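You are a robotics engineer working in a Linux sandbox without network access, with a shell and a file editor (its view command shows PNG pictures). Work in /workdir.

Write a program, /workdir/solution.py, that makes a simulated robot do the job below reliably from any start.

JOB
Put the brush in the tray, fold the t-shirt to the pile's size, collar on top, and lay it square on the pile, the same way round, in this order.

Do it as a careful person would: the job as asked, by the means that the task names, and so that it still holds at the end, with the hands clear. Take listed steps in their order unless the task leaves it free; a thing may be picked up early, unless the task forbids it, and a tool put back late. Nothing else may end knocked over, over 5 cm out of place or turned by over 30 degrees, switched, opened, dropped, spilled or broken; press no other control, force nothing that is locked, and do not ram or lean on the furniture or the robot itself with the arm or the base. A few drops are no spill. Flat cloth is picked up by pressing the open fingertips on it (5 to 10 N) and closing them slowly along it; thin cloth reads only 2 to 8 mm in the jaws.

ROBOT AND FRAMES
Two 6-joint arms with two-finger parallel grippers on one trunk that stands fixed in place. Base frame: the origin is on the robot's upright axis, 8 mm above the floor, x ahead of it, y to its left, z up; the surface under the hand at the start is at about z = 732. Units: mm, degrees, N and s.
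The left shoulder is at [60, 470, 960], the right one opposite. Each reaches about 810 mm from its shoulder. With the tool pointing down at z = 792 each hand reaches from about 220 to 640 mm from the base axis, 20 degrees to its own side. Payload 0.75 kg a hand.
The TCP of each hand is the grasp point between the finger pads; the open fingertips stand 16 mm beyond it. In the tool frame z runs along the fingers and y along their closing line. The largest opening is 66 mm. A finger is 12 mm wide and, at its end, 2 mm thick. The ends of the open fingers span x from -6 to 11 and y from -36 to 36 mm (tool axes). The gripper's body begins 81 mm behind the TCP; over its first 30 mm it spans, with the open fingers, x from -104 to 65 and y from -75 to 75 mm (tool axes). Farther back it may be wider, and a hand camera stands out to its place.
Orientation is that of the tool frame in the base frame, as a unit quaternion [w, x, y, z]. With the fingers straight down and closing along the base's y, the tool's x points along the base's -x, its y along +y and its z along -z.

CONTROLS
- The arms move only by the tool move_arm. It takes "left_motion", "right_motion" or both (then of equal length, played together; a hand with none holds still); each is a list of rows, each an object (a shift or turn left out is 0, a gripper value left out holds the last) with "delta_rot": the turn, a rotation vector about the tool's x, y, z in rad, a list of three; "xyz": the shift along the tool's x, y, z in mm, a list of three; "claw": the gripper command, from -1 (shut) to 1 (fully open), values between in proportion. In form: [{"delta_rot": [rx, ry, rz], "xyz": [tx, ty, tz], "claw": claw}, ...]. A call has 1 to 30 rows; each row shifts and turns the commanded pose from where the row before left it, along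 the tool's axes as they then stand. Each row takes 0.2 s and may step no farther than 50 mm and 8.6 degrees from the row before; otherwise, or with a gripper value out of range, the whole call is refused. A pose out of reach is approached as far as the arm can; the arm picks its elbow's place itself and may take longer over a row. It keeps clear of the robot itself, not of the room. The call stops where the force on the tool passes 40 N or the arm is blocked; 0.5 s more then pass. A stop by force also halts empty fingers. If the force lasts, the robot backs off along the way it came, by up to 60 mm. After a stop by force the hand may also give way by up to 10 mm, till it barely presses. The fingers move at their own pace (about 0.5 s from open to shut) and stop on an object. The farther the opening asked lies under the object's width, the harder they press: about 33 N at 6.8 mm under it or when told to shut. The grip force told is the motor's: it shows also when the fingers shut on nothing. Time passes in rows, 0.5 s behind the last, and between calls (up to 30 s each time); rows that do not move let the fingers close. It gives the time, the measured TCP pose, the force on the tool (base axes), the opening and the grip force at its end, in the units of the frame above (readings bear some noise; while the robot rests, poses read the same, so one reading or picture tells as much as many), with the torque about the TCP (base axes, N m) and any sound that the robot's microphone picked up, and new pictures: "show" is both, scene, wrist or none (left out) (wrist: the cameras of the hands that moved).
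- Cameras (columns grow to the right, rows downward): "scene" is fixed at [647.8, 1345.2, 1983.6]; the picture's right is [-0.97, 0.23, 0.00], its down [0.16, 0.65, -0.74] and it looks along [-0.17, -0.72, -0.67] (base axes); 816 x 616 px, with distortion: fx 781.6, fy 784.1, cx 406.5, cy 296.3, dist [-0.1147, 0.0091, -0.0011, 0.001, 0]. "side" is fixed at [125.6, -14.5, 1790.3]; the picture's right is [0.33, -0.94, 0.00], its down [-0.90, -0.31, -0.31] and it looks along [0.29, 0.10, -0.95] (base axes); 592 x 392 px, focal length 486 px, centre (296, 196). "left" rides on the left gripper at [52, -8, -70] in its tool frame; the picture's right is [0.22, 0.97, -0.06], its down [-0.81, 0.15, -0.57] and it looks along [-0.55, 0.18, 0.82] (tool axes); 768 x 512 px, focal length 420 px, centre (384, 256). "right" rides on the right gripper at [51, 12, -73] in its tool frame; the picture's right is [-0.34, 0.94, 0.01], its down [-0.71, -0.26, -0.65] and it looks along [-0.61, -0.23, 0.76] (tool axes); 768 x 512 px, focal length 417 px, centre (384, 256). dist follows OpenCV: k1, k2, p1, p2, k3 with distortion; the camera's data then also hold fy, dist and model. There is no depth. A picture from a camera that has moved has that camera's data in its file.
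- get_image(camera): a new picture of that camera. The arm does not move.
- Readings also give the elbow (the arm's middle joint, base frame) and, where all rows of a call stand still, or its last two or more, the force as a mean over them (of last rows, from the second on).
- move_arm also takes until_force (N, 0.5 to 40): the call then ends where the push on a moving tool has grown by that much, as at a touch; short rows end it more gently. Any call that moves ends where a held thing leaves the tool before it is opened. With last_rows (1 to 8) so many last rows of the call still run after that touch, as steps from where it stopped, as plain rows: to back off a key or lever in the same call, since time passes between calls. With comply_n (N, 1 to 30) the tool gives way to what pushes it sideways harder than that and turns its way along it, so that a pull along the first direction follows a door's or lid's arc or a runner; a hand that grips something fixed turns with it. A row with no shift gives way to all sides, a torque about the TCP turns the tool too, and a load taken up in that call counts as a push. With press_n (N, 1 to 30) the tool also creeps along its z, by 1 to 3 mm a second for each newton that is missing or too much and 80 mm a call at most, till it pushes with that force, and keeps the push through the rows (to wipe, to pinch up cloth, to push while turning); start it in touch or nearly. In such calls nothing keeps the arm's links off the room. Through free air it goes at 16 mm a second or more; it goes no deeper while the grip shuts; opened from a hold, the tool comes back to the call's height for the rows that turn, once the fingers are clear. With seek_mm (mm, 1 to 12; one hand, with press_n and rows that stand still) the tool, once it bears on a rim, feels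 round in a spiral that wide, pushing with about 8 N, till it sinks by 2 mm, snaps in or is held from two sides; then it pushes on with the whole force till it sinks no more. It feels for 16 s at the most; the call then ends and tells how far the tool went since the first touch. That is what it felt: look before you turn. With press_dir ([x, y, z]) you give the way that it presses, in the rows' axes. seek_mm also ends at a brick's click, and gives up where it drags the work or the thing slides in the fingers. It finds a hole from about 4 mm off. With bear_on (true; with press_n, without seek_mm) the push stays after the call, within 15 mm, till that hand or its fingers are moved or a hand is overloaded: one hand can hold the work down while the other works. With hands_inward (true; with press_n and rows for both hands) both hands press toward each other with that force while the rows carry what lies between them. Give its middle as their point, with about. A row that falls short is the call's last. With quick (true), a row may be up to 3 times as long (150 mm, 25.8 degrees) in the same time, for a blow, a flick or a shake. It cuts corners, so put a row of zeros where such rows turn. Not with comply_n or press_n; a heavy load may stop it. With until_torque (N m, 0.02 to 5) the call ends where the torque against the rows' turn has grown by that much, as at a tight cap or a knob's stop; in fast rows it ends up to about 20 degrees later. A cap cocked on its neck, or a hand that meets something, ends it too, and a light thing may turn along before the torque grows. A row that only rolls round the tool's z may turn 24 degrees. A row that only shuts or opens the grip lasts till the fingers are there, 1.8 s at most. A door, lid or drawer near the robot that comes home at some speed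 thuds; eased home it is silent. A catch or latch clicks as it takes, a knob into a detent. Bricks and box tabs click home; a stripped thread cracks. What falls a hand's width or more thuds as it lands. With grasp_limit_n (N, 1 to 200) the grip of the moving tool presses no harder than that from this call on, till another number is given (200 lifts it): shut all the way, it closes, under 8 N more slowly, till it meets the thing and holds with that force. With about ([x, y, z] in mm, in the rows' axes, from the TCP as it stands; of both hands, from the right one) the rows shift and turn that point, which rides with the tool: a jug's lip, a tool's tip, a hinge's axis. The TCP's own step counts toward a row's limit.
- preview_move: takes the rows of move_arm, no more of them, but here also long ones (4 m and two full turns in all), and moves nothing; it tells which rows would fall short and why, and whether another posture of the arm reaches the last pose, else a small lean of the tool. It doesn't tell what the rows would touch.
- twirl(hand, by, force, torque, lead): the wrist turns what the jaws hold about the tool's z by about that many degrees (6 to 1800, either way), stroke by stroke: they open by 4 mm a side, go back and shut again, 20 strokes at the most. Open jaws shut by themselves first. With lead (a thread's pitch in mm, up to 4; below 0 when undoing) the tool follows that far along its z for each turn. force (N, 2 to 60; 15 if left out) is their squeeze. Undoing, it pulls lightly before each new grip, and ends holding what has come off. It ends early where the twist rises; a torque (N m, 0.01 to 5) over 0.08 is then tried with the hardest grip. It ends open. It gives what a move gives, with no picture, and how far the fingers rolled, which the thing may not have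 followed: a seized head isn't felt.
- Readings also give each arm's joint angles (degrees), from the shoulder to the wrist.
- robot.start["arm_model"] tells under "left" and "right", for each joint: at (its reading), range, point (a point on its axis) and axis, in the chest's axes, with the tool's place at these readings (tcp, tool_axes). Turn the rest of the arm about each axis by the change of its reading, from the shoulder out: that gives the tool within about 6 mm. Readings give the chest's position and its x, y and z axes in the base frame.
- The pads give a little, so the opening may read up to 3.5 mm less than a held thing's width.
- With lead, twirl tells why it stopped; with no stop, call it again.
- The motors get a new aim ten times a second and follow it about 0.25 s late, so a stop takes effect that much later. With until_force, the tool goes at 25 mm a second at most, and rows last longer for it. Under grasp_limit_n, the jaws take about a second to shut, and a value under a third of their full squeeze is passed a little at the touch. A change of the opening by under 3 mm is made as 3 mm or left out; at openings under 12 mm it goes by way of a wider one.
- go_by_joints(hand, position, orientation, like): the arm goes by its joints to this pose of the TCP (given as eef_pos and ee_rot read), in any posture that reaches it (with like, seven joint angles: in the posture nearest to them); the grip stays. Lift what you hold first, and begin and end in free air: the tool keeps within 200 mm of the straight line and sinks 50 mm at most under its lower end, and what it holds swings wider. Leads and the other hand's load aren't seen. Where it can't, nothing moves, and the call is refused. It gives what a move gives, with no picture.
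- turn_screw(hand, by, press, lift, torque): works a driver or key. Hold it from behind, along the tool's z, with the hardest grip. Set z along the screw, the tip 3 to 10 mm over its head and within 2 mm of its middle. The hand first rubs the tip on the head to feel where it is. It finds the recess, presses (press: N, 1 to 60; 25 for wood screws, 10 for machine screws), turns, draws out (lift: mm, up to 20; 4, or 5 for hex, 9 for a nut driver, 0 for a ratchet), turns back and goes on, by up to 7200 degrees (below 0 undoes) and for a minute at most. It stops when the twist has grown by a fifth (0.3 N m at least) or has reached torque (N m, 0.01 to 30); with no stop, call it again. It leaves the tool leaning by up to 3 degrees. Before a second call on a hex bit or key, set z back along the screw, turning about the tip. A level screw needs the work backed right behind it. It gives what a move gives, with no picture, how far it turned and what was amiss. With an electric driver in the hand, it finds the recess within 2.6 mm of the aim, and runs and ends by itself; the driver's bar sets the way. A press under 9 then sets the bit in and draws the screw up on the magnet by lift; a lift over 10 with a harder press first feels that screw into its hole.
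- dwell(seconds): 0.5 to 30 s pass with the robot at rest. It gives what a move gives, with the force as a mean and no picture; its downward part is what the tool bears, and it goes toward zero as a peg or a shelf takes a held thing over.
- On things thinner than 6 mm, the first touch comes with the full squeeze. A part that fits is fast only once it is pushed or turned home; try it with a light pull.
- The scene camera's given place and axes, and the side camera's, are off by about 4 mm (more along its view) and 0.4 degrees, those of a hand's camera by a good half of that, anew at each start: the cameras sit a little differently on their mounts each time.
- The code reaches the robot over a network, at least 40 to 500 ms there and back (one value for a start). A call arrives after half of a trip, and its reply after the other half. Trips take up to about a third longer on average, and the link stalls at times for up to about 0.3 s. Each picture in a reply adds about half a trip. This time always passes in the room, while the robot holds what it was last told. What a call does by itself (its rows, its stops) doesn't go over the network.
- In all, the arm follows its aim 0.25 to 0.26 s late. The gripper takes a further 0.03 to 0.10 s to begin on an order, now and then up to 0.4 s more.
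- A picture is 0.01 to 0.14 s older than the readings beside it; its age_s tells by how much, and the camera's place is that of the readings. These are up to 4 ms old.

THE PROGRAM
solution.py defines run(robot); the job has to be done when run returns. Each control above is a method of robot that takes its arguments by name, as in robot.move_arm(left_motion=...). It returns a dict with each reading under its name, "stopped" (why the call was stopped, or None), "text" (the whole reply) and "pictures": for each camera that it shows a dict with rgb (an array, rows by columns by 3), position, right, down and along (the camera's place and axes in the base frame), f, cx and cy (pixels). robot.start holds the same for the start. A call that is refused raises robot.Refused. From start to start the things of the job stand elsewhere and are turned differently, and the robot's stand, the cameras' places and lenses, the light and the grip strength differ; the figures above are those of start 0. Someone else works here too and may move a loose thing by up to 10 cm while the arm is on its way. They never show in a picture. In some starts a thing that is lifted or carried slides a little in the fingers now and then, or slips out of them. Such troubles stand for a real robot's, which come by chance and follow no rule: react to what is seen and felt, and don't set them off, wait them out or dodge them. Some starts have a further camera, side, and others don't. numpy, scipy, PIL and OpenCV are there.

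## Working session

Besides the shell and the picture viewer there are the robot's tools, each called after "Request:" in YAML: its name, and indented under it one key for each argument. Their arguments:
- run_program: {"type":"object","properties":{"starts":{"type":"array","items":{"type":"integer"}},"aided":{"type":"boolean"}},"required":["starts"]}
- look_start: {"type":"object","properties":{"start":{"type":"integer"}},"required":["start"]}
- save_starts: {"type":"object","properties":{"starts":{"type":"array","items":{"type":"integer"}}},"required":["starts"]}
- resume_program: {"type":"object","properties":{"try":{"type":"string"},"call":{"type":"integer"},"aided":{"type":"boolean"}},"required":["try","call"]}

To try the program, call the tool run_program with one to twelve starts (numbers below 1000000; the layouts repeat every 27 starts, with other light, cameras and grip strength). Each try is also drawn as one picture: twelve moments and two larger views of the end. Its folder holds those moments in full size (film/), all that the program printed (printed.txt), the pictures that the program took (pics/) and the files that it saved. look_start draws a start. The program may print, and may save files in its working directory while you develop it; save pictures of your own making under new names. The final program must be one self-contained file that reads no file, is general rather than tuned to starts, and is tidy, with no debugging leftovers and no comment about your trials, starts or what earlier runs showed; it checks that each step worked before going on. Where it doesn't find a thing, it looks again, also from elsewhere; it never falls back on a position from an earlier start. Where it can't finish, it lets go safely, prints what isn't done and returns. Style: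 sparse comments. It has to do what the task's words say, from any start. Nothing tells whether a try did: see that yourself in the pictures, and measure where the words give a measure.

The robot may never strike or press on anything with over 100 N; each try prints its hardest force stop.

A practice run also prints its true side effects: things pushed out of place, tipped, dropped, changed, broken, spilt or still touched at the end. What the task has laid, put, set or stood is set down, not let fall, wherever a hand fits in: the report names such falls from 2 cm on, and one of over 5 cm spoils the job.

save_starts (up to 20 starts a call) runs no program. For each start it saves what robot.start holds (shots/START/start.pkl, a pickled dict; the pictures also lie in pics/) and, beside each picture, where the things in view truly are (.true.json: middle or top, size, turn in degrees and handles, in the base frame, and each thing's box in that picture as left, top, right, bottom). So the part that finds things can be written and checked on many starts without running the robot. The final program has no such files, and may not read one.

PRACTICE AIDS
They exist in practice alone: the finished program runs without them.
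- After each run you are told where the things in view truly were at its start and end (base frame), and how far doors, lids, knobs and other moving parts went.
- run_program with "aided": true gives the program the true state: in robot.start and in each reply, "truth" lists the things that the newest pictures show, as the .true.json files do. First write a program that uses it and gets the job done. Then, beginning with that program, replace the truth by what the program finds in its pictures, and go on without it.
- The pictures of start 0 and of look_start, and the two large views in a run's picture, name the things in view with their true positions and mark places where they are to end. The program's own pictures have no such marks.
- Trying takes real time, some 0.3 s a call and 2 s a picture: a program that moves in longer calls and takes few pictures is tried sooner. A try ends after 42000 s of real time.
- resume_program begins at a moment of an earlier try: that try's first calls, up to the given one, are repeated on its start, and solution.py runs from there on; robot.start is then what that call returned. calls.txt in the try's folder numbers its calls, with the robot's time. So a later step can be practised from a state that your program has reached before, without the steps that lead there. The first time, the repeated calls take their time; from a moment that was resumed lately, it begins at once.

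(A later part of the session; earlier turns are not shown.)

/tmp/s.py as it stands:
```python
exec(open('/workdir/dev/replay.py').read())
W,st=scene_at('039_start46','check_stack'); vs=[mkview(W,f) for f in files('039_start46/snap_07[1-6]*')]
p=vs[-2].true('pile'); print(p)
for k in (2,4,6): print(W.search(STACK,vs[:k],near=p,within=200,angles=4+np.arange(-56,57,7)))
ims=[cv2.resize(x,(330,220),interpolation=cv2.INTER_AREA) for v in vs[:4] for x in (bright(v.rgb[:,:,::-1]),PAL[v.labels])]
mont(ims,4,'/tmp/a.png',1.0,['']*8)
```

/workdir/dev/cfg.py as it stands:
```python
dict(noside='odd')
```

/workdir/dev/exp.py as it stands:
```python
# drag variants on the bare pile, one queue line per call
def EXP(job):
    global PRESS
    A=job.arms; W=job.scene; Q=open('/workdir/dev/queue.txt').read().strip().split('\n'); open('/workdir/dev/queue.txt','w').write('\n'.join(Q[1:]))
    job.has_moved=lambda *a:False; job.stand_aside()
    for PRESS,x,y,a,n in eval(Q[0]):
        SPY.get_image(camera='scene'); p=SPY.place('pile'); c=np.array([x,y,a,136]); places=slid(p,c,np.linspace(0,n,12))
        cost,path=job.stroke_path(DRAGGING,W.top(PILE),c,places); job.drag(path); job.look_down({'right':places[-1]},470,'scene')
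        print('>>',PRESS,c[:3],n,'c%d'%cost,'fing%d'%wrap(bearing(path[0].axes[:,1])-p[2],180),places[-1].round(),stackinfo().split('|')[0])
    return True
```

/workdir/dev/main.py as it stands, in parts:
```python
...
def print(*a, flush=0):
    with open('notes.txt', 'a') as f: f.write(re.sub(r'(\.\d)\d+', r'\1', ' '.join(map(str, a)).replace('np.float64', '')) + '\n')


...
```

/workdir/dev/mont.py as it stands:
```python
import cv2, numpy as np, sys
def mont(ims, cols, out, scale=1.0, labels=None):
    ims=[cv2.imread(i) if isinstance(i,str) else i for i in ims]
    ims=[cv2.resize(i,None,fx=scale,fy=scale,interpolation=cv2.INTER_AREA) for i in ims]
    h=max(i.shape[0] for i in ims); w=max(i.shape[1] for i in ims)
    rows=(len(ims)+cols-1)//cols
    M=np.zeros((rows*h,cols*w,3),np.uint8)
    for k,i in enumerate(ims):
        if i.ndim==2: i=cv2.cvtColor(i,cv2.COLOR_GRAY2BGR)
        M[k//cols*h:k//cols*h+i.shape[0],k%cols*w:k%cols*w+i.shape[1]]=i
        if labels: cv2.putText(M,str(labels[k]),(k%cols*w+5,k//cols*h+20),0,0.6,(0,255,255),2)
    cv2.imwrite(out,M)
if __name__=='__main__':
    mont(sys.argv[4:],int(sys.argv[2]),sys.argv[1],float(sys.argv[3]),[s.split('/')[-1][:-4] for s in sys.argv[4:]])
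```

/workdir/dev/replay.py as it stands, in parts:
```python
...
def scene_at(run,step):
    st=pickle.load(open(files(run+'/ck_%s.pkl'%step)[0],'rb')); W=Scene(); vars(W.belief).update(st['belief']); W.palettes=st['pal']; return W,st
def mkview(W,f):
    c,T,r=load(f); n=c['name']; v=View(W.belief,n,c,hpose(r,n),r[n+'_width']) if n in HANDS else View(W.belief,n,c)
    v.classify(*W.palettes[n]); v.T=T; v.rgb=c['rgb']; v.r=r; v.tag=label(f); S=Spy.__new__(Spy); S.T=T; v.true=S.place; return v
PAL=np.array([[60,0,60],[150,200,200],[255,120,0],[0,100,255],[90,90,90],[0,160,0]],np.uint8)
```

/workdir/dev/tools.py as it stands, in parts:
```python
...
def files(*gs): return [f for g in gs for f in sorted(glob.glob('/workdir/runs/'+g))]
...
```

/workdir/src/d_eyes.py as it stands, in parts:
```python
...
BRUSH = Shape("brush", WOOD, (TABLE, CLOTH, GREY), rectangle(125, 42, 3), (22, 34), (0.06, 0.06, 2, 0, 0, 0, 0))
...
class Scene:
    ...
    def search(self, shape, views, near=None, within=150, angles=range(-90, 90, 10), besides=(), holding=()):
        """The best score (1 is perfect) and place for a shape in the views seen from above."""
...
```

```bash
cd /workdir && cat src/d_eyes.py; ls runs/051_start120/pics runs/051_start131/pics | tail -70
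```

```text
# ---------------------------------------------------------------- seeing

HIDDEN, TABLE, CLOTH, WOOD, GREY, OTHER = range(6)
CELL = 5.0
FLOOR_PLAN = np.stack(np.meshgrid(np.arange(50, 1000, CELL), np.arange(-950, 700, CELL), indexing="ij"), -1)
FINGER = np.array([[x, y, 3] for x in (-8, 13) for y in (-3, 6)] + [[x, y, -60] for x in (-28, 28) for y in (-2, 45)])

# Nominal outlines (mm, a collar toward +x) and the heights of foot and rim. The fit may stretch an outline
# along and across, raise its rim, taper it, and shift and turn its foot, each by about as much as give says.
Shape = namedtuple("Shape", "name label ground outline heights give")
SHIRT = Shape("t-shirt", CLOTH, (TABLE,), mirrored([(146, 0), (151, 50), (162, 69), (139, 112), (139, 214), (94, 214),
                                                    (20, 324), (-95, 251), (-82, 215), (-141, 215)]),
              (1, 6), (0.02, 0.02, 1, 0, 0, 0, 0))
PILE = Shape("pile", CLOTH, (TABLE,), mirrored([(131, 0), (136, 48), (146, 62), (131, 78), (120, 112), (-141, 108)]),
             (3, 37), (0.03, 0.03, 3, 0.02, 10, 10, 3))
FOLDED = Shape("folded t-shirt", CLOTH, (TABLE,), mirrored([(146, 0), (151, 50), (162, 69), (139, 114), (-141, 114)]),
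               (2, 12), (0.04, 0.1, 4, 0.05, 0, 0, 0))
STACK = Shape("stack", CLOTH, (TABLE,), mirrored([(138, 0), (142, 50), (150, 65), (130, 116), (-143, 114)]),
              (3, 62), (0.04, 0.05, 6, 0.04, 10, 10, 3))
BRUSH = Shape("brush", WOOD, (TABLE, CLOTH, GREY), rectangle(125, 42, 3), (22, 34), (0.06, 0.06, 2, 0, 0, 0, 0))
TRAY = Shape("tray", GREY, (TABLE, CLOTH), rectangle(171, 85, 5), (2, 23), (0.06, 0.06, 2, 0, 0, 0, 0))


def grown(mask, size):
    return cv2.dilate(mask.astype(np.uint8), cv2.getStructuringElement(cv2.MORPH_ELLIPSE, (size, size))) > 0


def opened(mask, size):
    return grown(~grown(~mask, size), size)


def slope(image):
    return np.dstack([cv2.Sobel(image, -1, *order) for order in ((1, 0), (0, 1))])


def patches(mask, seeds):
    """The connected parts of a mask that are largely made of seeds."""
    parts = cv2.connectedComponents(mask.astype(np.uint8))[1]
    return mask & (np.bincount(parts.ravel(), seeds.ravel()) > 0.4 * np.bincount(parts.ravel()))[parts]


def covered(outline):
    cells = np.round((outline - FLOOR_PLAN[0, 0]) / CELL).astype(np.int32)
    return cv2.fillPoly(np.zeros(FLOOR_PLAN.shape[:2], np.uint8), [cells[:, ::-1].copy()], 1) > 0


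def room_map(blocked):
    """A function giving the distance of points from the blocked cells of the floor plan."""
    room = CELL * cv2.distanceTransform((~blocked).astype(np.uint8), cv2.DIST_L2, 5).clip(0, 200)

    def at(xy):
        cells = np.round((xy - FLOOR_PLAN[0, 0]) / CELL).astype(int).clip(0, np.array(room.shape) - 1)
        return room[cells[..., 0], cells[..., 1]]
    return at


def commonest(samples):
    counts, bounds = np.histogram(samples[:, 0], 100, (-1, 1))
    peak = bounds[np.convolve(counts, [1, 2, 3, 2, 1], "same").argmax()] + 0.01
    return np.median(samples[abs(samples[:, 0] - peak) < 0.06], 0)


class Belief:
    """A Gaussian estimate of named groups of unknowns."""

    def __init__(self):
        self.mean, self.cov, self.slots = np.zeros(0), np.zeros((0, 0)), {}

    def __getitem__(self, name):
        return self.mean[self.slots[name]]

    def assume(self, name, mean, doubt):
        """Starts the leading unknowns of a group afresh."""
        if name not in self.slots:
            self.slots[name] = len(self.mean) + np.arange(len(mean))
            self.mean, self.cov = np.pad(self.mean, (0, len(mean))), np.pad(self.cov, (0, len(mean)))
        slots = self.slots[name][:len(mean)]
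        self.cov[slots], self.cov[:, slots] = 0, 0
        self.mean[slots], self.cov[slots, slots] = mean, np.square(doubt)

    def learn(self, rounds):
        """Gauss-Newton steps; each round lists terms (groups, function of them giving misfits in sigmas)."""
        prior, cov = self.mean, self.cov
        for terms in rounds:
            weight, pull = np.zeros_like(cov), np.zeros_like(prior)
            for names, misfit in terms:
                slots = np.concatenate([self.slots[n] for n in names])
                cuts = np.cumsum([len(self.slots[n]) for n in names])[:-1]
                free = cov[slots, slots] > 0
                errors = misfit(*np.split(self.mean[slots], cuts))
                slopes = np.array([misfit(*np.split(self.mean[slots] + nudge, cuts)) - errors
                                   for nudge in 1e-4 * np.eye(len(slots))[free]]) / 1e-4
                weight[np.ix_(slots[free], slots[free])] += slopes @ slopes.T
                pull[slots[free]] -= slopes @ errors
            self.cov = np.linalg.solve(np.eye(len(cov)) + cov @ weight, cov)
            self.mean = prior + self.cov @ (pull + weight @ (self.mean - prior))


class View:
    """A picture, with its pixels sorted by colour, and the camera that took it."""

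    def __init__(self, belief, name, picture, pose=None, width=OPEN):
        self.belief, self.name = belief, name
        self.groups = (name,) if pose is None else (name, name + " arm")
        self.joints = None if pose is None else linkage(name, *pose)
        self.position = np.array(picture["position"], float)
        self.axes = np.stack([picture[k] for k in ("right", "down", "along")], 1)
        self.focal = np.array([picture["f"], picture.get("fy") or picture["f"]])
        self.centre = np.array([picture["cx"], picture["cy"]]) - 0.5
        self.dist = np.zeros(5) if picture.get("dist") is None else np.array(picture["dist"], float)
        red, green, blue = np.log(cv2.split(cv2.GaussianBlur(picture["rgb"].astype(np.float32), (0, 0), 1.0) + 3))
        self.colours = np.dstack([blue - red, green - (red + blue) / 2, (red + green + blue) / 3])
        self.fingers = np.zeros(red.shape, np.uint8)
        for side in () if pose is None else (-1, 1):
            finger = pose.tip + (FINGER + (0, width / 2, 0)) * (1, side, 1) @ pose.axes.T
            pixels = self.pixels((finger - self.position) @ self.axes)
            cv2.fillConvexPoly(self.fingers, cv2.convexHull(pixels.astype(np.int32)), 1)
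        self.labels = None

    def camera(self, mount, arm=None):
        position = self.position + self.axes @ mount[3:]
        axes = self.axes @ Rotation.from_rotvec(mount[:3], degrees=True).as_matrix()
        swing, shift = (np.eye(3), 0) if arm is None else misread(self.joints, arm)
        return swing @ position + shift, swing @ axes

    def believed(self):
        return self.camera(*(self.belief[g] for g in self.groups))

    def pixels(self, d):
        x, y = np.moveaxis(d[..., :2] / np.maximum(d[..., 2:], 1), -1, 0)
        k1, k2, p1, p2, k3 = self.dist
        r = np.minimum(x * x + y * y, 1)
        scale = 1 + r * (k1 + r * (k2 + r * k3)) + np.clip(2 * (p1 * y + p2 * x), -0.1, 0.1)
        return np.stack([x * scale + p2 * r, y * scale + p1 * r], -1) * self.focal + self.centre

    def from_above(self, image, z):
        """The image laid out on the floor plan, as if all in it were at height z."""
        position, axes = self.believed()
        pixels = self.pixels((FLOOR_PLAN - position[:2]) @ axes[:2] + (z - position[2]) * axes[2])
        return cv2.remap(image, pixels.clip(-9, 9999).astype(np.float32), None, cv2.INTER_NEAREST)

    def bright_colours(self, z):
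        in_front = (abs(FLOOR_PLAN - (480, -60)) < (250, 520)).all(-1)
        colours = self.from_above(self.colours, z)[in_front]
        return colours[(colours[:, 2] > np.percentile(self.colours[..., 2], 90) - 0.8) & (abs(colours[:, 1]) < 0.22)]

    def classify(self, table, cloth):
        blue = (self.colours[..., 0] - table[0]) / (cloth[0] - table[0])
        green = self.colours[..., 1] - table[1] - blue.clip(0, 1) * (cloth[1] - table[1])
        light = self.colours[..., 2] - table[2]
        plain, woody = abs(green) < 0.13, (light > -1.0) & (abs(green) < 0.3)
        wood = woody & (blue < -0.32)
        for paled_by_sheen in (-0.22, 0.2):
            wood |= patches(woody & (blue < paled_by_sheen), wood)
        rules = [(WOOD, wood),
                 (TABLE, plain & (blue < 0.26) & (light > -0.7)),
                 (CLOTH, plain & (blue > 0.76) & (light > -0.7)),
                 (HIDDEN, self.fingers > 0),
                 (TABLE, plain & (blue < 0.15) & (light > -1.3)),
                 (CLOTH, plain & (blue > 0.82) & (light > -1.3)),
                 (GREY, plain & (blue > 0.3) & (light < 0))]
        self.labels = np.select([r[1] for r in rules], [r[0] for r in rules], OTHER).astype(np.uint8)

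    def sight_lines(self, edge, inward):
        pixels = np.argwhere(edge)[:, ::-1]
        if not len(pixels):
            return np.zeros((2, 0, 3))
        flat = (np.stack([pixels, pixels + inward[edge]]) - self.centre) / self.focal
        flat = cv2.undistortPoints(flat.reshape(-1, 1, 2), np.eye(3), self.dist).reshape(2, -1, 2)
        return np.dstack([flat, np.ones(flat.shape[:2])])

    def edges(self, shape):
        """Pairs of lines of sight: on the border of a shape's colour, and a pixel farther in."""
        inner, outer = (cv2.distanceTransform((~opened(mask, 3)).astype(np.uint8), cv2.DIST_L2, 3)
                        for mask in (self.labels == shape.label, np.isin(self.labels, shape.ground)))
        inside = inner < outer
        edge = grown(inside, 3) & grown(~inside, 3) & (inner < 4) & (outer < 4) & grown(opened(inside, 9), 5)
        blurred = cv2.GaussianBlur(inside.astype(np.float32), (0, 0), 2.5)
        return self.sight_lines(edge, slope(blurred))

    def steps(self):
        """The same where lit cloth stands out against shaded cloth below it."""
        inward = slope(self.colours[..., 2])
        edge = cv2.Canny(*cv2.split(np.int16(1000 * inward)), 130, 220, L2gradient=True) > 0
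        return self.sight_lines(edge & ~grown(self.labels != CLOTH, 7), inward)


def hits(camera, rays, z):
    position, rays = camera[0], rays @ camera[1].T
    return position[:2] + rays[..., :2] * ((z - position[2]) / np.minimum(rays[..., 2], -0.05))[..., None]


def on_shape(shape, values, table, camera, rays, level):
    """Where lines of sight pass a thing, in its outline's coordinates; level runs from its foot (0) to its rim (1)."""
    z = table + shape.heights[0] + level * (shape.heights[1] + values[5] - shape.heights[0])
    local = to_local(values, hits(camera, rays, z))
    local = np.where(np.less(level, 0.5)[..., None], to_local(values[7:], local), local) / values[3:5]
    return local * (1 - values[6] * local[..., :1] / 140 * (0, 1))


class Scene:
    """What is known of the table, the things on it, and the errors of the arms and cameras."""

    def __init__(self):
        self.belief, self.palettes = Belief(), {}
        self.belief.assume("table", [TABLE_HEIGHT], [10])
        for name in ("scene", "side"):
            self.belief.assume(name, np.zeros(6), [0.3, 0.3, 0.3, 3, 3, 6])
        for h in HANDS:
            self.belief.assume(h, np.zeros(6), [0.2, 0.2, 0.2, 1.5, 1.5, 3])
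            self.belief.assume(h + " arm", np.zeros(9), [3, 2, 2, 5, 2, 4, 4, 4, 3])
            tips = [SHOULDER[h] + point(r * heading(-SIDE[h] * a), -200) for r in (380, 560) for a in (10, 50)]
            self.belief.learn([[self.nearly_true(h, Pose(tip, down())) for tip in tips]])

    @staticmethod
    def nearly_true(hand, pose):
        def misfit(errors):
            swing, shift = misread(linkage(hand, *pose), errors)
            return (swing @ pose.tip + shift - pose.tip) / 6
        return (hand + " arm",), misfit

    @property
    def table(self):
        return self.belief["table"][0]

    def place(self, shape):
        return self.belief[shape.name][:3]

    def outline(self, shape):
        return to_world(self.place(shape), shape.outline * self.belief[shape.name][3:5])

    def size(self, shape):
        return np.ptp(shape.outline, axis=0) * self.belief[shape.name][3:5]

    def top(self, shape):
        return self.table + shape.heights[1] + self.belief[shape.name][5] + 3

    def learn_colours(self, views):
        """Each camera's colours of the table and the cloth: the commonest warm one and the commonest blue one."""
        for name in {v.name for v in views}:
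            colours = np.vstack([v.bright_colours(self.table) for v in views if v.name == name])
            warm = colours[colours[:, 0] < 0.03]
            table = commonest(warm) if len(warm) > 100 else np.array([-0.25, 0.03, 4.9])
            blue = colours[colours[:, 0] > table[0] + 0.42]
            self.palettes[name] = table, commonest(blue) if len(blue) > 100 else table + (0.6, -0.05, 0)
        for view in views:
            view.classify(*self.palettes[view.name])

    def search(self, shape, views, near=None, within=150, angles=range(-90, 90, 10), besides=(), holding=()):
        """The best score (1 is perfect) and place for a shape in the views seen from above."""
        labels = np.array([v.from_above(v.labels, self.table + 0.8 * shape.heights[1]) for v in views])
        own = np.isin(labels, [s.label for s in (shape, *holding)])
        # Grey says little against a thing, since it may be an arm in front of it.
        yes, no = own.sum(0), (np.where(labels == GREY, 0.1, 1) * (np.isin(labels, shape.ground) & ~own)).sum(0)
        evidence = np.float32((yes - no) / np.maximum(yes + no, 0.15))
        for other in besides:
            evidence[covered(self.outline(other))] = 0
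        allowed = True if near is None else norm(FLOOR_PLAN - near[:2]) < within
        radius = int(norm(shape.outline).max() / CELL) + 6
        window = CELL * np.mgrid[-radius:radius + 1, -radius:radius + 1].reshape(2, -1).T
        depth = nearest_on(shape.outline, window)[0].reshape(2 * radius + 1, -1)
        found = []
        for angle in angles:
            turned = cv2.warpAffine(depth, cv2.getRotationMatrix2D((radius, radius), angle, 1), depth.shape, borderValue=-99)
            inside, around = (cv2.filter2D(evidence, -1, part / part.sum(), borderType=cv2.BORDER_CONSTANT)
                              for part in (turned > 5, abs(turned + 16) < 10))
            scores = np.minimum(inside, (inside - around) / 2) * allowed
            found.append((scores.max(), *FLOOR_PLAN.reshape(-1, 2)[scores.argmax()], angle))
        return max(found)[0], np.array(max(found)[1:])

    def edge_term(self, shape, view, rays, levels, gate):
        """Matches a view's edges to a thing's outline, about one for every 8 mm, and gives their misfit."""
        values, camera = self.belief[shape.name], view.believed()
        passing = on_shape(shape, values, self.table, camera, rays[:, :, None], levels)
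        _, keep = np.unique(np.round(passing[0, :, -1] / 10) @ (1, 1000), return_index=True)
        keep = keep[norm(passing[0, keep, -1]) < norm(shape.outline).max() + 2 * gate + 40]
        rays, (spots, inner) = rays[0, keep], passing[:, keep].reshape(2, -1, 2)
        depth, spot, normal = nearest_on(shape.outline, spots)
        level = depth.reshape(-1, len(levels)).argmax(1)
        pick = len(levels) * np.arange(len(level)) + level
        inward = (inner - spots)[pick]
        steepness = -(rays @ camera[1][2]) / norm(rays)
        good = (abs(depth[pick]) < 2 * gate) & (steepness > 0.3) & (dot(inward, normal[pick]) > 0.7 * norm(inward))
        rays, level, pick = rays[good], levels[level[good]], pick[good]
        grain = (camera[0][2] - self.table) / steepness[good] ** 2 / view.focal[0]
        sigma = np.hypot(3 + 40 * shape.give[3], 2 * grain) * np.hypot(1, 2 * depth[pick] / gate) * max(1, gate / 12)

        def misfit(values, table, *errors):
            return dot(on_shape(shape, values, table, view.camera(*errors), rays, level) - spot[pick], normal[pick]) / sigma
        return (shape.name, "table", *view.groups), misfit, depth[pick]

    def refine(self, shape, views, gates=(14, 8, 5, 4)):
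        """Fits all unknowns to the shape's edges in these views; gives about how many of them agree."""
        edges = [(view, view.edges(shape), np.linspace(0, 1, 4)) for view in views]
        edges += [(view, view.steps(), np.ones(1)) for view in views if shape is PILE]
        self.belief.learn([self.edge_term(shape, *edge, gate)[:2] for edge in edges] for gate in gates)
        return sum(np.exp(-(self.edge_term(shape, *edge, 4)[2] / 2.5) ** 2).sum() for edge in edges)

    def suppose(self, shape, place):
        if shape.name not in self.belief.slots:
            self.belief.assume(shape.name, [0, 0, 0, 1, 1, 0, 0, 0, 0, 0], [0, 0, 0, *shape.give])
        self.belief.assume(shape.name, place, [20, 20, 10])
        foot = self.belief.slots[shape.name][7:]
        self.belief.cov[foot, foot] += np.square(shape.give[4:]) / 4

    def find(self, shape, views, gates=(14, 8, 5, 4), turns=(0,), least=0.58, **where):
        """Searches for a shape and fits it; of several turns, keeps the one that its edges bear out."""
        score, place = self.search(shape, views, **where)
        self.score = score
        if score < least:
            return False
        self.suppose(shape, place)
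        belief, fits = self.belief, []
        mean, cov = belief.mean, belief.cov
        for angle in turns:
            belief.mean, belief.cov = mean.copy(), cov.copy()
            self.suppose(shape, place + (0, 0, angle))
            fits.append((self.refine(shape, views, gates), belief.mean, belief.cov))
        self.fits = [round(f[0]) for f in fits]
        _, belief.mean, belief.cov = max(fits, key=lambda fit: fit[0])
        return True

    def chart(self, views):
        """The cells of the floor plan that most views show as free table, and those behind them that are not."""
        ballots = {}
        for view in views:
            labels = view.from_above(view.labels, self.table)
            plain = view.from_above(view.colours[..., 2], self.table) < self.palettes[view.name][0][2] + 0.22
            ballot = opened((labels == TABLE) & plain, 5), np.isin(labels, (TABLE, GREY, OTHER))
            ballots.setdefault(tuple(view.position.round()), []).append(ballot)
        free, seen = np.sum([np.any(ballot, 0) for ballot in ballots.values()], 0)
        clear = free > 0.42 * seen
        for shape in (SHIRT, PILE, BRUSH, TRAY):
            clear |= grown(covered(self.outline(shape)), 9)
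        parts = cv2.connectedComponents(clear.astype(np.uint8))[1]
        clear = ~opened(parts != np.bincount(parts[clear]).argmax(), 5)
        return clear, ~clear & (np.cumsum(clear, 0) > 8)

runs/051_start131/pics:
000_left.json
000_left.png
000_right.json
000_right.png
000_scene.json
000_scene.png
000_side.json
000_side.png
002_left.json
002_left.png
003_right.json
003_right.png
004_scene.json
004_scene.png
006_left.json
006_left.png
007_right.json
007_right.png
008_scene.json
008_scene.png
010_left.json
010_left.png
011_right.json
011_right.png
014_left.json
014_left.png
015_right.json
015_right.png
016_scene.json
016_scene.png
021_right.json
021_right.png
024_right.json
024_right.png
025_scene.json
025_scene.png
027_right.json
027_right.png
045_right.json
045_right.png
046_scene.json
046_scene.png
050_left.json
050_left.png
059_left.json
059_left.png
060_scene.json
060_scene.png
068_left.json
068_left.png
069_scene.json
069_scene.png
071_left.json
071_left.png
072_scene.json
072_scene.png
074_left.json
074_left.png
075_scene.json
075_scene.png
077_left.json
077_left.png
078_scene.json
078_scene.png
080_left.json
080_left.png
081_scene.json
081_scene.png
```

```bash
cd /workdir && cat dev/replay.py; cat dev/spy.py; cat dev/main.py; cat build.sh
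```

```text
# replays a run's logged replies through the current code (as long as it makes the same kind of calls)
import sys; sys.path.insert(0,'/workdir/dev'); from tools import *
exec(''.join(open('/workdir/src/%s.py'%n).read() for n in 'a_geom b_plan c_arms d_eyes e_job'.split())+open('/workdir/dev/spy.py').read())
def NOTE(*a): pass
def hpose(r,h):
    ax=Rotation.from_quat(np.roll(r[h+'_ee_rot'],-1)).as_matrix(); return Pose(r[h+'_eef_pos']+16*ax[:,2],ax)
def scene_at(run,step):
    st=pickle.load(open(files(run+'/ck_%s.pkl'%step)[0],'rb')); W=Scene(); vars(W.belief).update(st['belief']); W.palettes=st['pal']; return W,st
def mkview(W,f):
    c,T,r=load(f); n=c['name']; v=View(W.belief,n,c,hpose(r,n),r[n+'_width']) if n in HANDS else View(W.belief,n,c)
    v.classify(*W.palettes[n]); v.T=T; v.rgb=c['rgb']; v.r=r; v.tag=label(f); S=Spy.__new__(Spy); S.T=T; v.true=S.place; return v
PAL=np.array([[60,0,60],[150,200,200],[255,120,0],[0,100,255],[90,90,90],[0,160,0]],np.uint8)


# ---------------------------------------------------------------- development only
import os, pickle, time
np.set_printoptions(linewidth=200, suppress=True, precision=1)


class Spy:
    """Wraps the robot: logs stops, keeps the truth, stores pictures."""
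    def __init__(s, robot):
        s.r = robot; s.start = robot.start; s.Refused = robot.Refused; s.T = {}; s.t0 = time.time(); s.n = 0; s.calls = 0
        s.last = robot.start; s.tag = 'start'; s.note(robot.start); globals()['SPY'] = s

    def note(s, r):
        for t in r.get('truth', []):
            n = t['name']
            if n == 'tray' and 'top' in t: continue
            if n == 'blue work t-shirt': n = 'shirt'
            if n.startswith('folded'): continue
            s.T[n] = t
        zt = s.T.get('tray', {}).get('foot_top_z', [738])[0]
        for t in r.get('truth', []):
            if t['name'].startswith('folded'): s.T['pile' if t['centre'][2] > zt + 21 else 'pile0'] = t
        for c, p in (r.get('pictures') or {}).items():
            q = dict(p); q['jpg'] = cv2.imencode('.png', q.pop('rgb'), [cv2.IMWRITE_PNG_COMPRESSION, 1])[1]
            pickle.dump((q, dict(s.T), {k: v for k, v in s.last.items() if k not in ('pictures', 'truth', 'arm_model')}), open('snap_%03d_%s_%s.pkl' % (s.n, s.tag, c), 'wb')); s.n += 1

    def __getattr__(s, name):
        def call(**kw):
            r = getattr(s.r, name)(**kw); s.calls += 1
            if 'left_eef_pos' in r:
                s.last = r
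                odd = [l[:170] for l in r['text'].split('\n') if not l.startswith(('left_', 'right_', 't:', 'chest', 'stops so far', 'hardest press')) and 'allow a turn' not in l and 'pics/' not in l and 'truth' not in l]
                if odd: print('   !', s.calls, s.tag, odd)
                pickle.dump((name, kw, {k: v for k, v in r.items() if k != 'pictures'}), open('log.pkl', 'ab'))
            s.note(r)
            return r
        return call

    def log(s, tag, hs=HANDS, aim=None):
        r = s.last; s.tag = tag; o = []
        for h in hs:
            ax = Rotation.from_quat(np.roll(r[h + '_ee_rot'], -1)).as_matrix(); tip = r[h + '_eef_pos'] + 16 * ax[:, 2]
            o.append('%s %s%s F%s w%.1f g%.0f' % (h[0], tip.round().astype(int), ' e%s' % (tip - aim[h].tip).round().astype(int) if aim else '', np.round(r[h + '_ft_force']).astype(int), r[h + '_width'], r[h + '_finger_force']))
        print('%-7s #%d t=%.0f/%d' % (tag, s.calls, r['t'], time.time() - s.t0), *o, flush=True)

    def place(s, n):
        t = s.T[n]
        if n != 'shirt': return np.array([*t['centre'][:2], wrap(t['yaw'] + 90)])
        c = np.array(t['corners'])[:, :2]; m = c.mean(0)
        es = [c[i] - c[i - 1] + c[i - 3] - c[i - 2] for i in range(4)]
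        return np.array([*m, bearing(max(es, key=lambda e: e @ (t['neck'][:2] - m) / norm(e)))])


def errs(job):
    W = job.scene; T = SPY.T; o = []
    if 'tray' in T: o.append('zt%+.0f' % (W.table - T['tray']['foot_top_z'][0]))
    for sh, n in ((FOLDED if FOLDED.name in W.belief.slots else SHIRT, 'shirt'), (job.pile, 'pile'), (BRUSH, 'brush'), (TRAY, 'tray')):
        if n in T and sh.name in W.belief.slots and (n == 'pile' or n == 'shirt' and SPY.tag == 'folded' or job.spot is None):
            e = W.place(sh) - SPY.place(n) - [0, 0, 90 * (n == 'tray')]; e[2] = wrap(e[2], 180 if n in ('brush', 'tray') else 360)
            o.append('%s%s%s' % (n[0], e.round().astype(int), W.size(sh).round().astype(int) if n in ('shirt', 'pile') else ''))
    return ' '.join(o)


def stackinfo():
    T = SPY.T; p = SPY.place('pile'); o = 'pile %s' % p.round()
    if 'pile0' in T: q = SPY.place('pile0'); o += ' low %s %d' % (to_local(p, q[:2]).round(), wrap(q[2] - p[2]))
    s = T['shirt']; f = p if norm(p[:2] - s['centre'][:2]) < 100 else SPY.place('shirt')
    if SPY.tag == 'tracked' and f is not p: return o
    return o + ' | shirt %s corners %s neck %s top %d' % (SPY.place('shirt').round(), to_local(f, np.array(s['corners'])[:, :2]).round().astype(int).tolist(), to_local(f, s['neck'][:2]).round(), s['top_z'] - T['tray']['foot_top_z'][0])


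def NOTE(job, tag, goals=None, cams=(), *more):
    SPY.tag = tag
    for c in cams: SPY.get_image(camera=c)
    A = getattr(job, 'arms', job); o = ['%s e%s F%s w%.1f g%.0f' % (h[0], (A.pose(h).tip - g.tip).round().astype(int), np.round(A.state[h + '_ft_force']).astype(int), A.width(h), A.state[h + '_finger_force']) for h, g in (goals or {}).items()]
    if tag in ('folded', 'tracked', 'stacked') and 'pile' in SPY.T: o += [errs(job), stackinfo()]
    print('%-7s #%d t=%.0f/%d' % (tag, SPY.calls, A.state['t'], time.time() - SPY.t0), *[' '.join(str(x).split()).replace('[ ', '[').replace(', ', ',').replace('. ', ' ').replace('.]', ']') for x in (*o, *more)], flush=True)


import re
def print(*a, flush=0):
    with open('notes.txt', 'a') as f: f.write(re.sub(r'(\.\d)\d+', r'\1', ' '.join(map(str, a)).replace('np.float64', '')) + '\n')


STEPS = ["survey", "stow_brush", "fold_shirt", "measure_folded", "fetch_pile", "stack_shirt", "check_stack", "return_pile", "leave_off"]


def run(robot):
    S = Spy(robot); job = Job(S); steps = STEPS
    cfg = eval(open('/workdir/dev/cfg.py').read())
    if robot.start['t'] > 1:
        st = pickle.load(open('/workdir/runs/%s_start%s/ck_%s.pkl' % (cfg['resume'][0], re.search(r'start(\d+)', os.getcwd())[1], cfg['resume'][1]), 'rb')); steps = STEPS[STEPS.index(cfg['resume'][1]) + 1:]
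        vars(job.scene.belief).update(st['belief']); job.scene.palettes = st['pal']; job.arms.command = {h: Pose(*p) for h, p in st['cmd'].items()}
        vars(job).update(st['job']); S.calls = st['calls']; S.T = st['T']; S.start = dict(robot.start, pictures={'side': 0})
    if cfg.get('noside') == 1 or cfg.get('noside') == 'odd' and int(os.getcwd()[-1]) % 2: S.start = dict(S.start, pictures={k: v for k, v in S.start['pictures'].items() if k != 'side'})
    if cfg.get('exp'):
        exec(open('/workdir/dev/exp.py').read(), globals())
        if EXP(job): return
    for step in steps:
        if step in cfg.get('skip', ()): continue
        S.tag = step
        try: getattr(job, step)()
        except Trouble as e:
            print('TROUBLE', step, e)
            if step not in ('check_stack', 'return_pile'): return
        job.arms.state = S.dwell(seconds=.5)
        pickle.dump(dict(belief=vars(job.scene.belief), pal=job.scene.palettes, cmd={h: tuple(p) for h, p in job.arms.command.items()}, calls=S.calls, T=S.T,
                         job={k: v for k, v in vars(job).items() if k not in ('robot', 'scene', 'arms', 'pile') and not callable(v)}), open('ck_%s.pkl' % step, 'wb'))
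        print('== %s #%d t=%.0f/%d' % (step, S.calls, job.arms.state['t'], time.time() - S.t0), errs(job) if step in STEPS[:2] else '', flush=True)
        if step == cfg.get('stop'): return
#!/bin/sh
cd /workdir; S="src/a_geom.py src/b_plan.py src/c_arms.py src/d_eyes.py src/e_job.py"
if [ "$1" = final ]; then cat $S | grep -v 'NOTE(\|self\.score = \|self\.fits = ' > solution.py
else echo "$1" > dev/cfg.py; cat $S dev/spy.py dev/main.py > solution.py; fi
python3 -c "exec(open('solution.py').read())"
```

```bash
cd /workdir && cat dev/tools.py; ls runs/051_start120/*.pkl | tail -22; ls runs/051_start131/snap*.pkl | tail -14
cat > /tmp/v.py <<'E'
exec(open('/workdir/dev/replay.py').read())
rows=[]
for run in ('051_start120','051_start131'):
    W,st=scene_at(run,'survey')
    fs=files(run+'/snap_*_left.pkl')[-5:-3]+files(run+'/snap_*_scene.pkl')[-5:-4]
    vs=[mkview(W,f) for f in fs]
    rows.append(np.hstack([cv2.resize(v.rgb[...,::-1],(600,420)) for v in vs]))
    rows.append(np.hstack([cv2.resize(PAL[v.labels],(600,420)) for v in vs]))
cv2.imwrite('/tmp/a.png',np.vstack(rows))
E
python3 /tmp/v.py
```

```text
import sys,glob,pickle,cv2,numpy as np
sys.path.insert(0,'/workdir/dev')
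from mont import mont
np.set_printoptions(linewidth=200,suppress=True,precision=1)
def load(f):
    c,T,r=pickle.load(open(f,'rb')); c['rgb']=cv2.imdecode(c.pop('jpg'),1); c['name']=f.split('_')[-1][:-4]; return c,T,r
def files(*gs): return [f for g in gs for f in sorted(glob.glob('/workdir/runs/'+g))]
def log(run):
    f=open(files(run+'/log.pkl')[0],'rb'); o=[]
    while True:
        try: o.append(pickle.load(f))
        except EOFError: return o
def label(f): return f.split('/')[-2].split('start')[-1]+' '+f.split('snap_')[-1][:-4]
def bright(i): return np.clip(i*(215/np.percentile(i,98)),0,255).astype(np.uint8)
if __name__=='__main__':
    cols,S=map(int,sys.argv[1:3]); fs=files(*sys.argv[3:])
    mont([bright(cv2.resize(load(f)[0]['rgb'][:,:,::-1],(S,S*2//3),interpolation=cv2.INTER_AREA)) for f in fs],cols,'/tmp/a.png',1.0,[label(f) for f in fs])
runs/051_start120/snap_019_grasp_right.pkl
runs/051_start120/snap_020_grasp_scene.pkl
runs/051_start120/snap_021_grasp_side.pkl
runs/051_start120/snap_022_brush_left.pkl
runs/051_start120/snap_023_grasp_left.pkl
runs/051_start120/snap_024_grasp_scene.pkl
runs/051_start120/snap_025_grasp_side.pkl
runs/051_start120/snap_026_grasp_left.pkl
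runs/051_start120/snap_027_grasp_scene.pkl
runs/051_start120/snap_028_grasp_side.pkl
runs/051_start120/snap_029_grasp_left.pkl
runs/051_start120/snap_030_grasp_scene.pkl
runs/051_start120/snap_031_grasp_side.pkl
runs/051_start120/snap_032_grasp_left.pkl
runs/051_start120/snap_033_grasp_scene.pkl
runs/051_start120/snap_034_grasp_side.pkl
runs/051_start120/snap_035_grasp_left.pkl
runs/051_start120/snap_036_grasp_scene.pkl
runs/051_start120/snap_037_grasp_side.pkl
runs/051_start120/snap_038_grasp_left.pkl
runs/051_start120/snap_039_grasp_scene.pkl
runs/051_start120/snap_040_grasp_side.pkl
runs/051_start131/snap_020_grasp_scene.pkl
runs/051_start131/snap_021_brush_left.pkl
runs/051_start131/snap_022_grasp_left.pkl
runs/051_start131/snap_023_grasp_scene.pkl
runs/051_start131/snap_024_grasp_left.pkl
runs/051_start131/snap_025_grasp_scene.pkl
runs/051_start131/snap_026_grasp_left.pkl
runs/051_start131/snap_027_grasp_scene.pkl
runs/051_start131/snap_028_grasp_left.pkl
runs/051_start131/snap_029_grasp_scene.pkl
runs/051_start131/snap_030_grasp_left.pkl
runs/051_start131/snap_031_grasp_scene.pkl
runs/051_start131/snap_032_grasp_left.pkl
runs/051_start131/snap_033_grasp_scene.pkl
```

View /tmp/a.png

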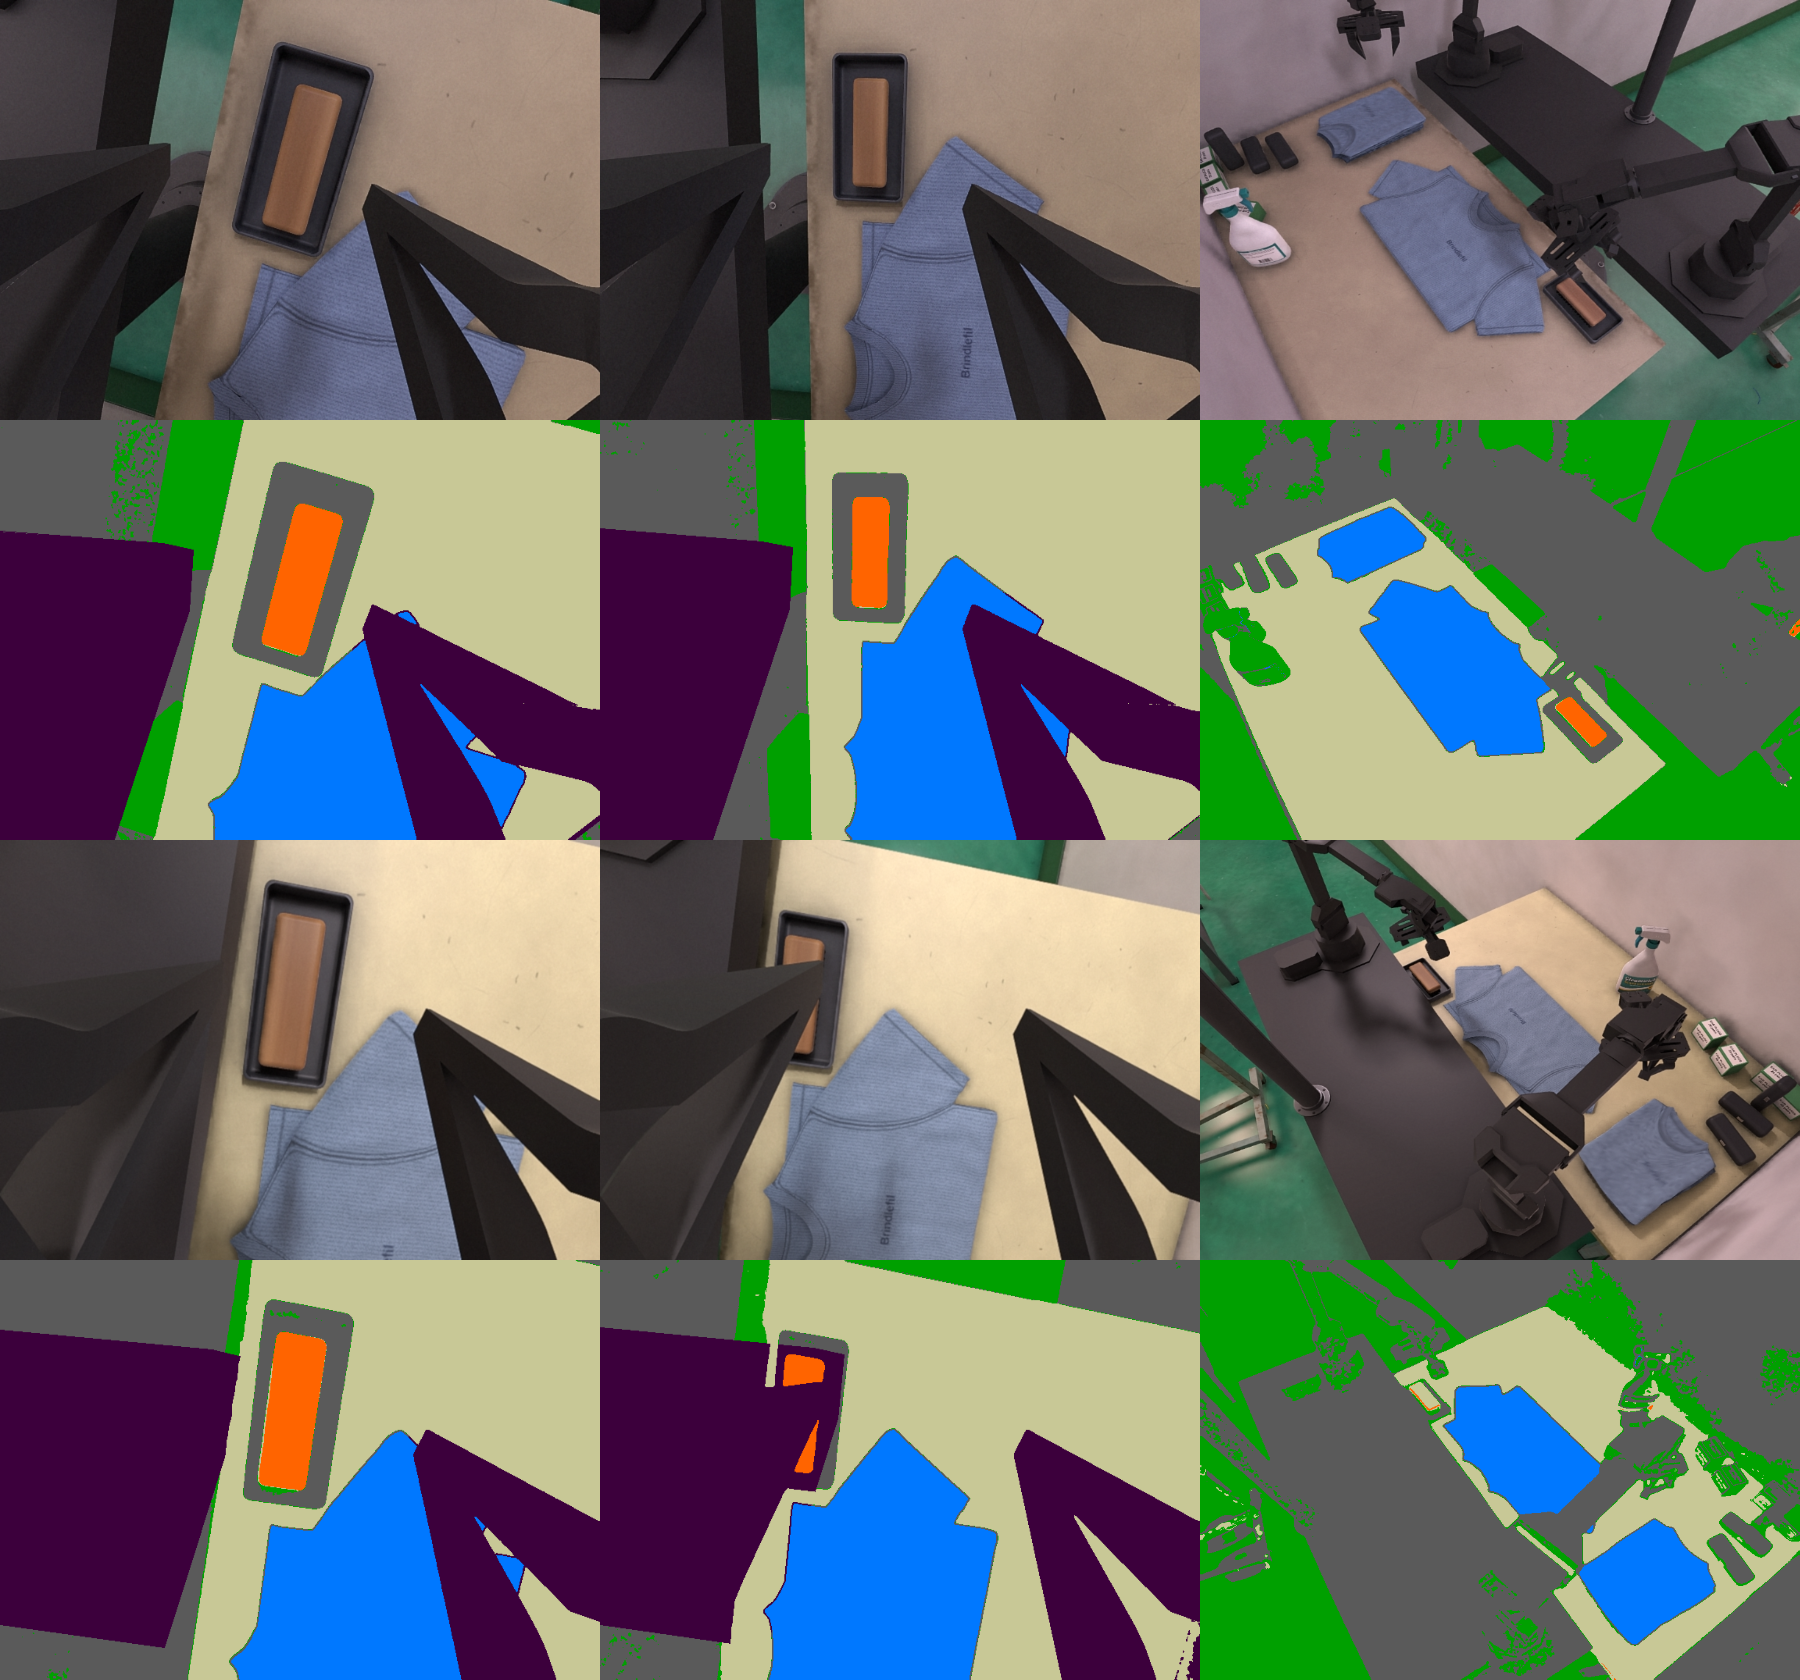

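```bash
cd /workdir && cat > /tmp/v.py <<'E'
exec(open('/workdir/dev/replay.py').read())
rows=[]
for run,n0 in (('051_start120',26),('051_start131',24)):
    W,st=scene_at(run,'survey')
    fs=files(run+'/snap_*.pkl')[n0:]
    vs=[mkview(W,f) for f in fs]
    print(vs[0].true('brush'))
    for i,v in enumerate(vs):
        s,p=W.search(BRUSH,[v]); s2,p2=W.search(BRUSH,vs[:i+1]); print(v.tag,'%.2f'%s,p,'%.2f'%s2,p2)
    if '120' in run:
        v=vs[2]; cv2.imwrite('/tmp/a.png',np.hstack([v.rgb[...,::-1],PAL[v.labels]]))
E
python3 /tmp/v.py
```

```text
[314. 328. -90.]
120 026_grasp_left 0.88 [315. 325. -90.] 0.88 [315. 325. -90.]
120 027_grasp_scene 0.84 [310. 325. -90.] 1.00 [310. 325. -90.]
120 028_grasp_side 0.00 [945.  -5. -90.] 0.47 [315. 325. -90.]
120 029_grasp_left 0.85 [305. 325. -90.] 0.60 [315. 330. -90.]
120 030_grasp_scene 0.85 [310. 325. -90.] 0.68 [315. 330. -90.]
120 031_grasp_side 0.00 [ 840. -775.   70.] 0.41 [315. 325. -90.]
120 032_grasp_left 0.84 [305. 320. -90.] 0.50 [315. 325. -90.]
120 033_grasp_scene 0.00 [970.  55.  80.] 0.48 [315. 325. -90.]
120 034_grasp_side 0.00 [ 895. -775.  -80.] 0.31 [315. 325. -90.]
120 035_grasp_left 0.04 [340. 305.  60.] 0.31 [315. 325. -90.]
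120 036_grasp_scene 0.85 [310. 325. -90.] 0.38 [315. 325. -90.]
120 037_grasp_side 0.00 [ 685. -745.  -30.] 0.25 [315. 325. -90.]
120 038_grasp_left 0.00 [ 315. -545.  -60.] 0.25 [315. 325. -90.]
120 039_grasp_scene 0.84 [310. 325. -90.] 0.32 [315. 325. -90.]
120 040_grasp_side 0.00 [ 775. -765.  -90.] 0.22 [315. 325. -90.]
[229. 282.  93.]
131 024_grasp_left 0.88 [225. 280. -90.] 0.88 [225. 280. -90.]
131 025_grasp_scene 0.01 [ 200. -740.  -60.] 0.14 [225. 275. -90.]
131 026_grasp_left 0.37 [235. 290. -70.] 0.20 [225. 275. -90.]
131 027_grasp_scene 0.01 [ 200. -740.  -60.] 0.01 [ 200. -740.  -60.]
131 028_grasp_left 0.00 [390. 665. -40.] 0.01 [ 200. -740.  -60.]
131 029_grasp_scene 0.01 [ 200. -740.  -60.] 0.01 [ 200. -740.  -60.]
131 030_grasp_left 0.04 [240. 190. -80.] 0.01 [ 200. -740.  -60.]
131 031_grasp_scene 0.01 [ 200. -740.  -60.] 0.01 [ 200. -740.  -60.]
131 032_grasp_left 0.49 [225. 255. -70.] 0.07 [215. 275. -90.]
131 033_grasp_scene 0.01 [ 200. -740.  -60.] 0.01 [215. 275. -90.]
```

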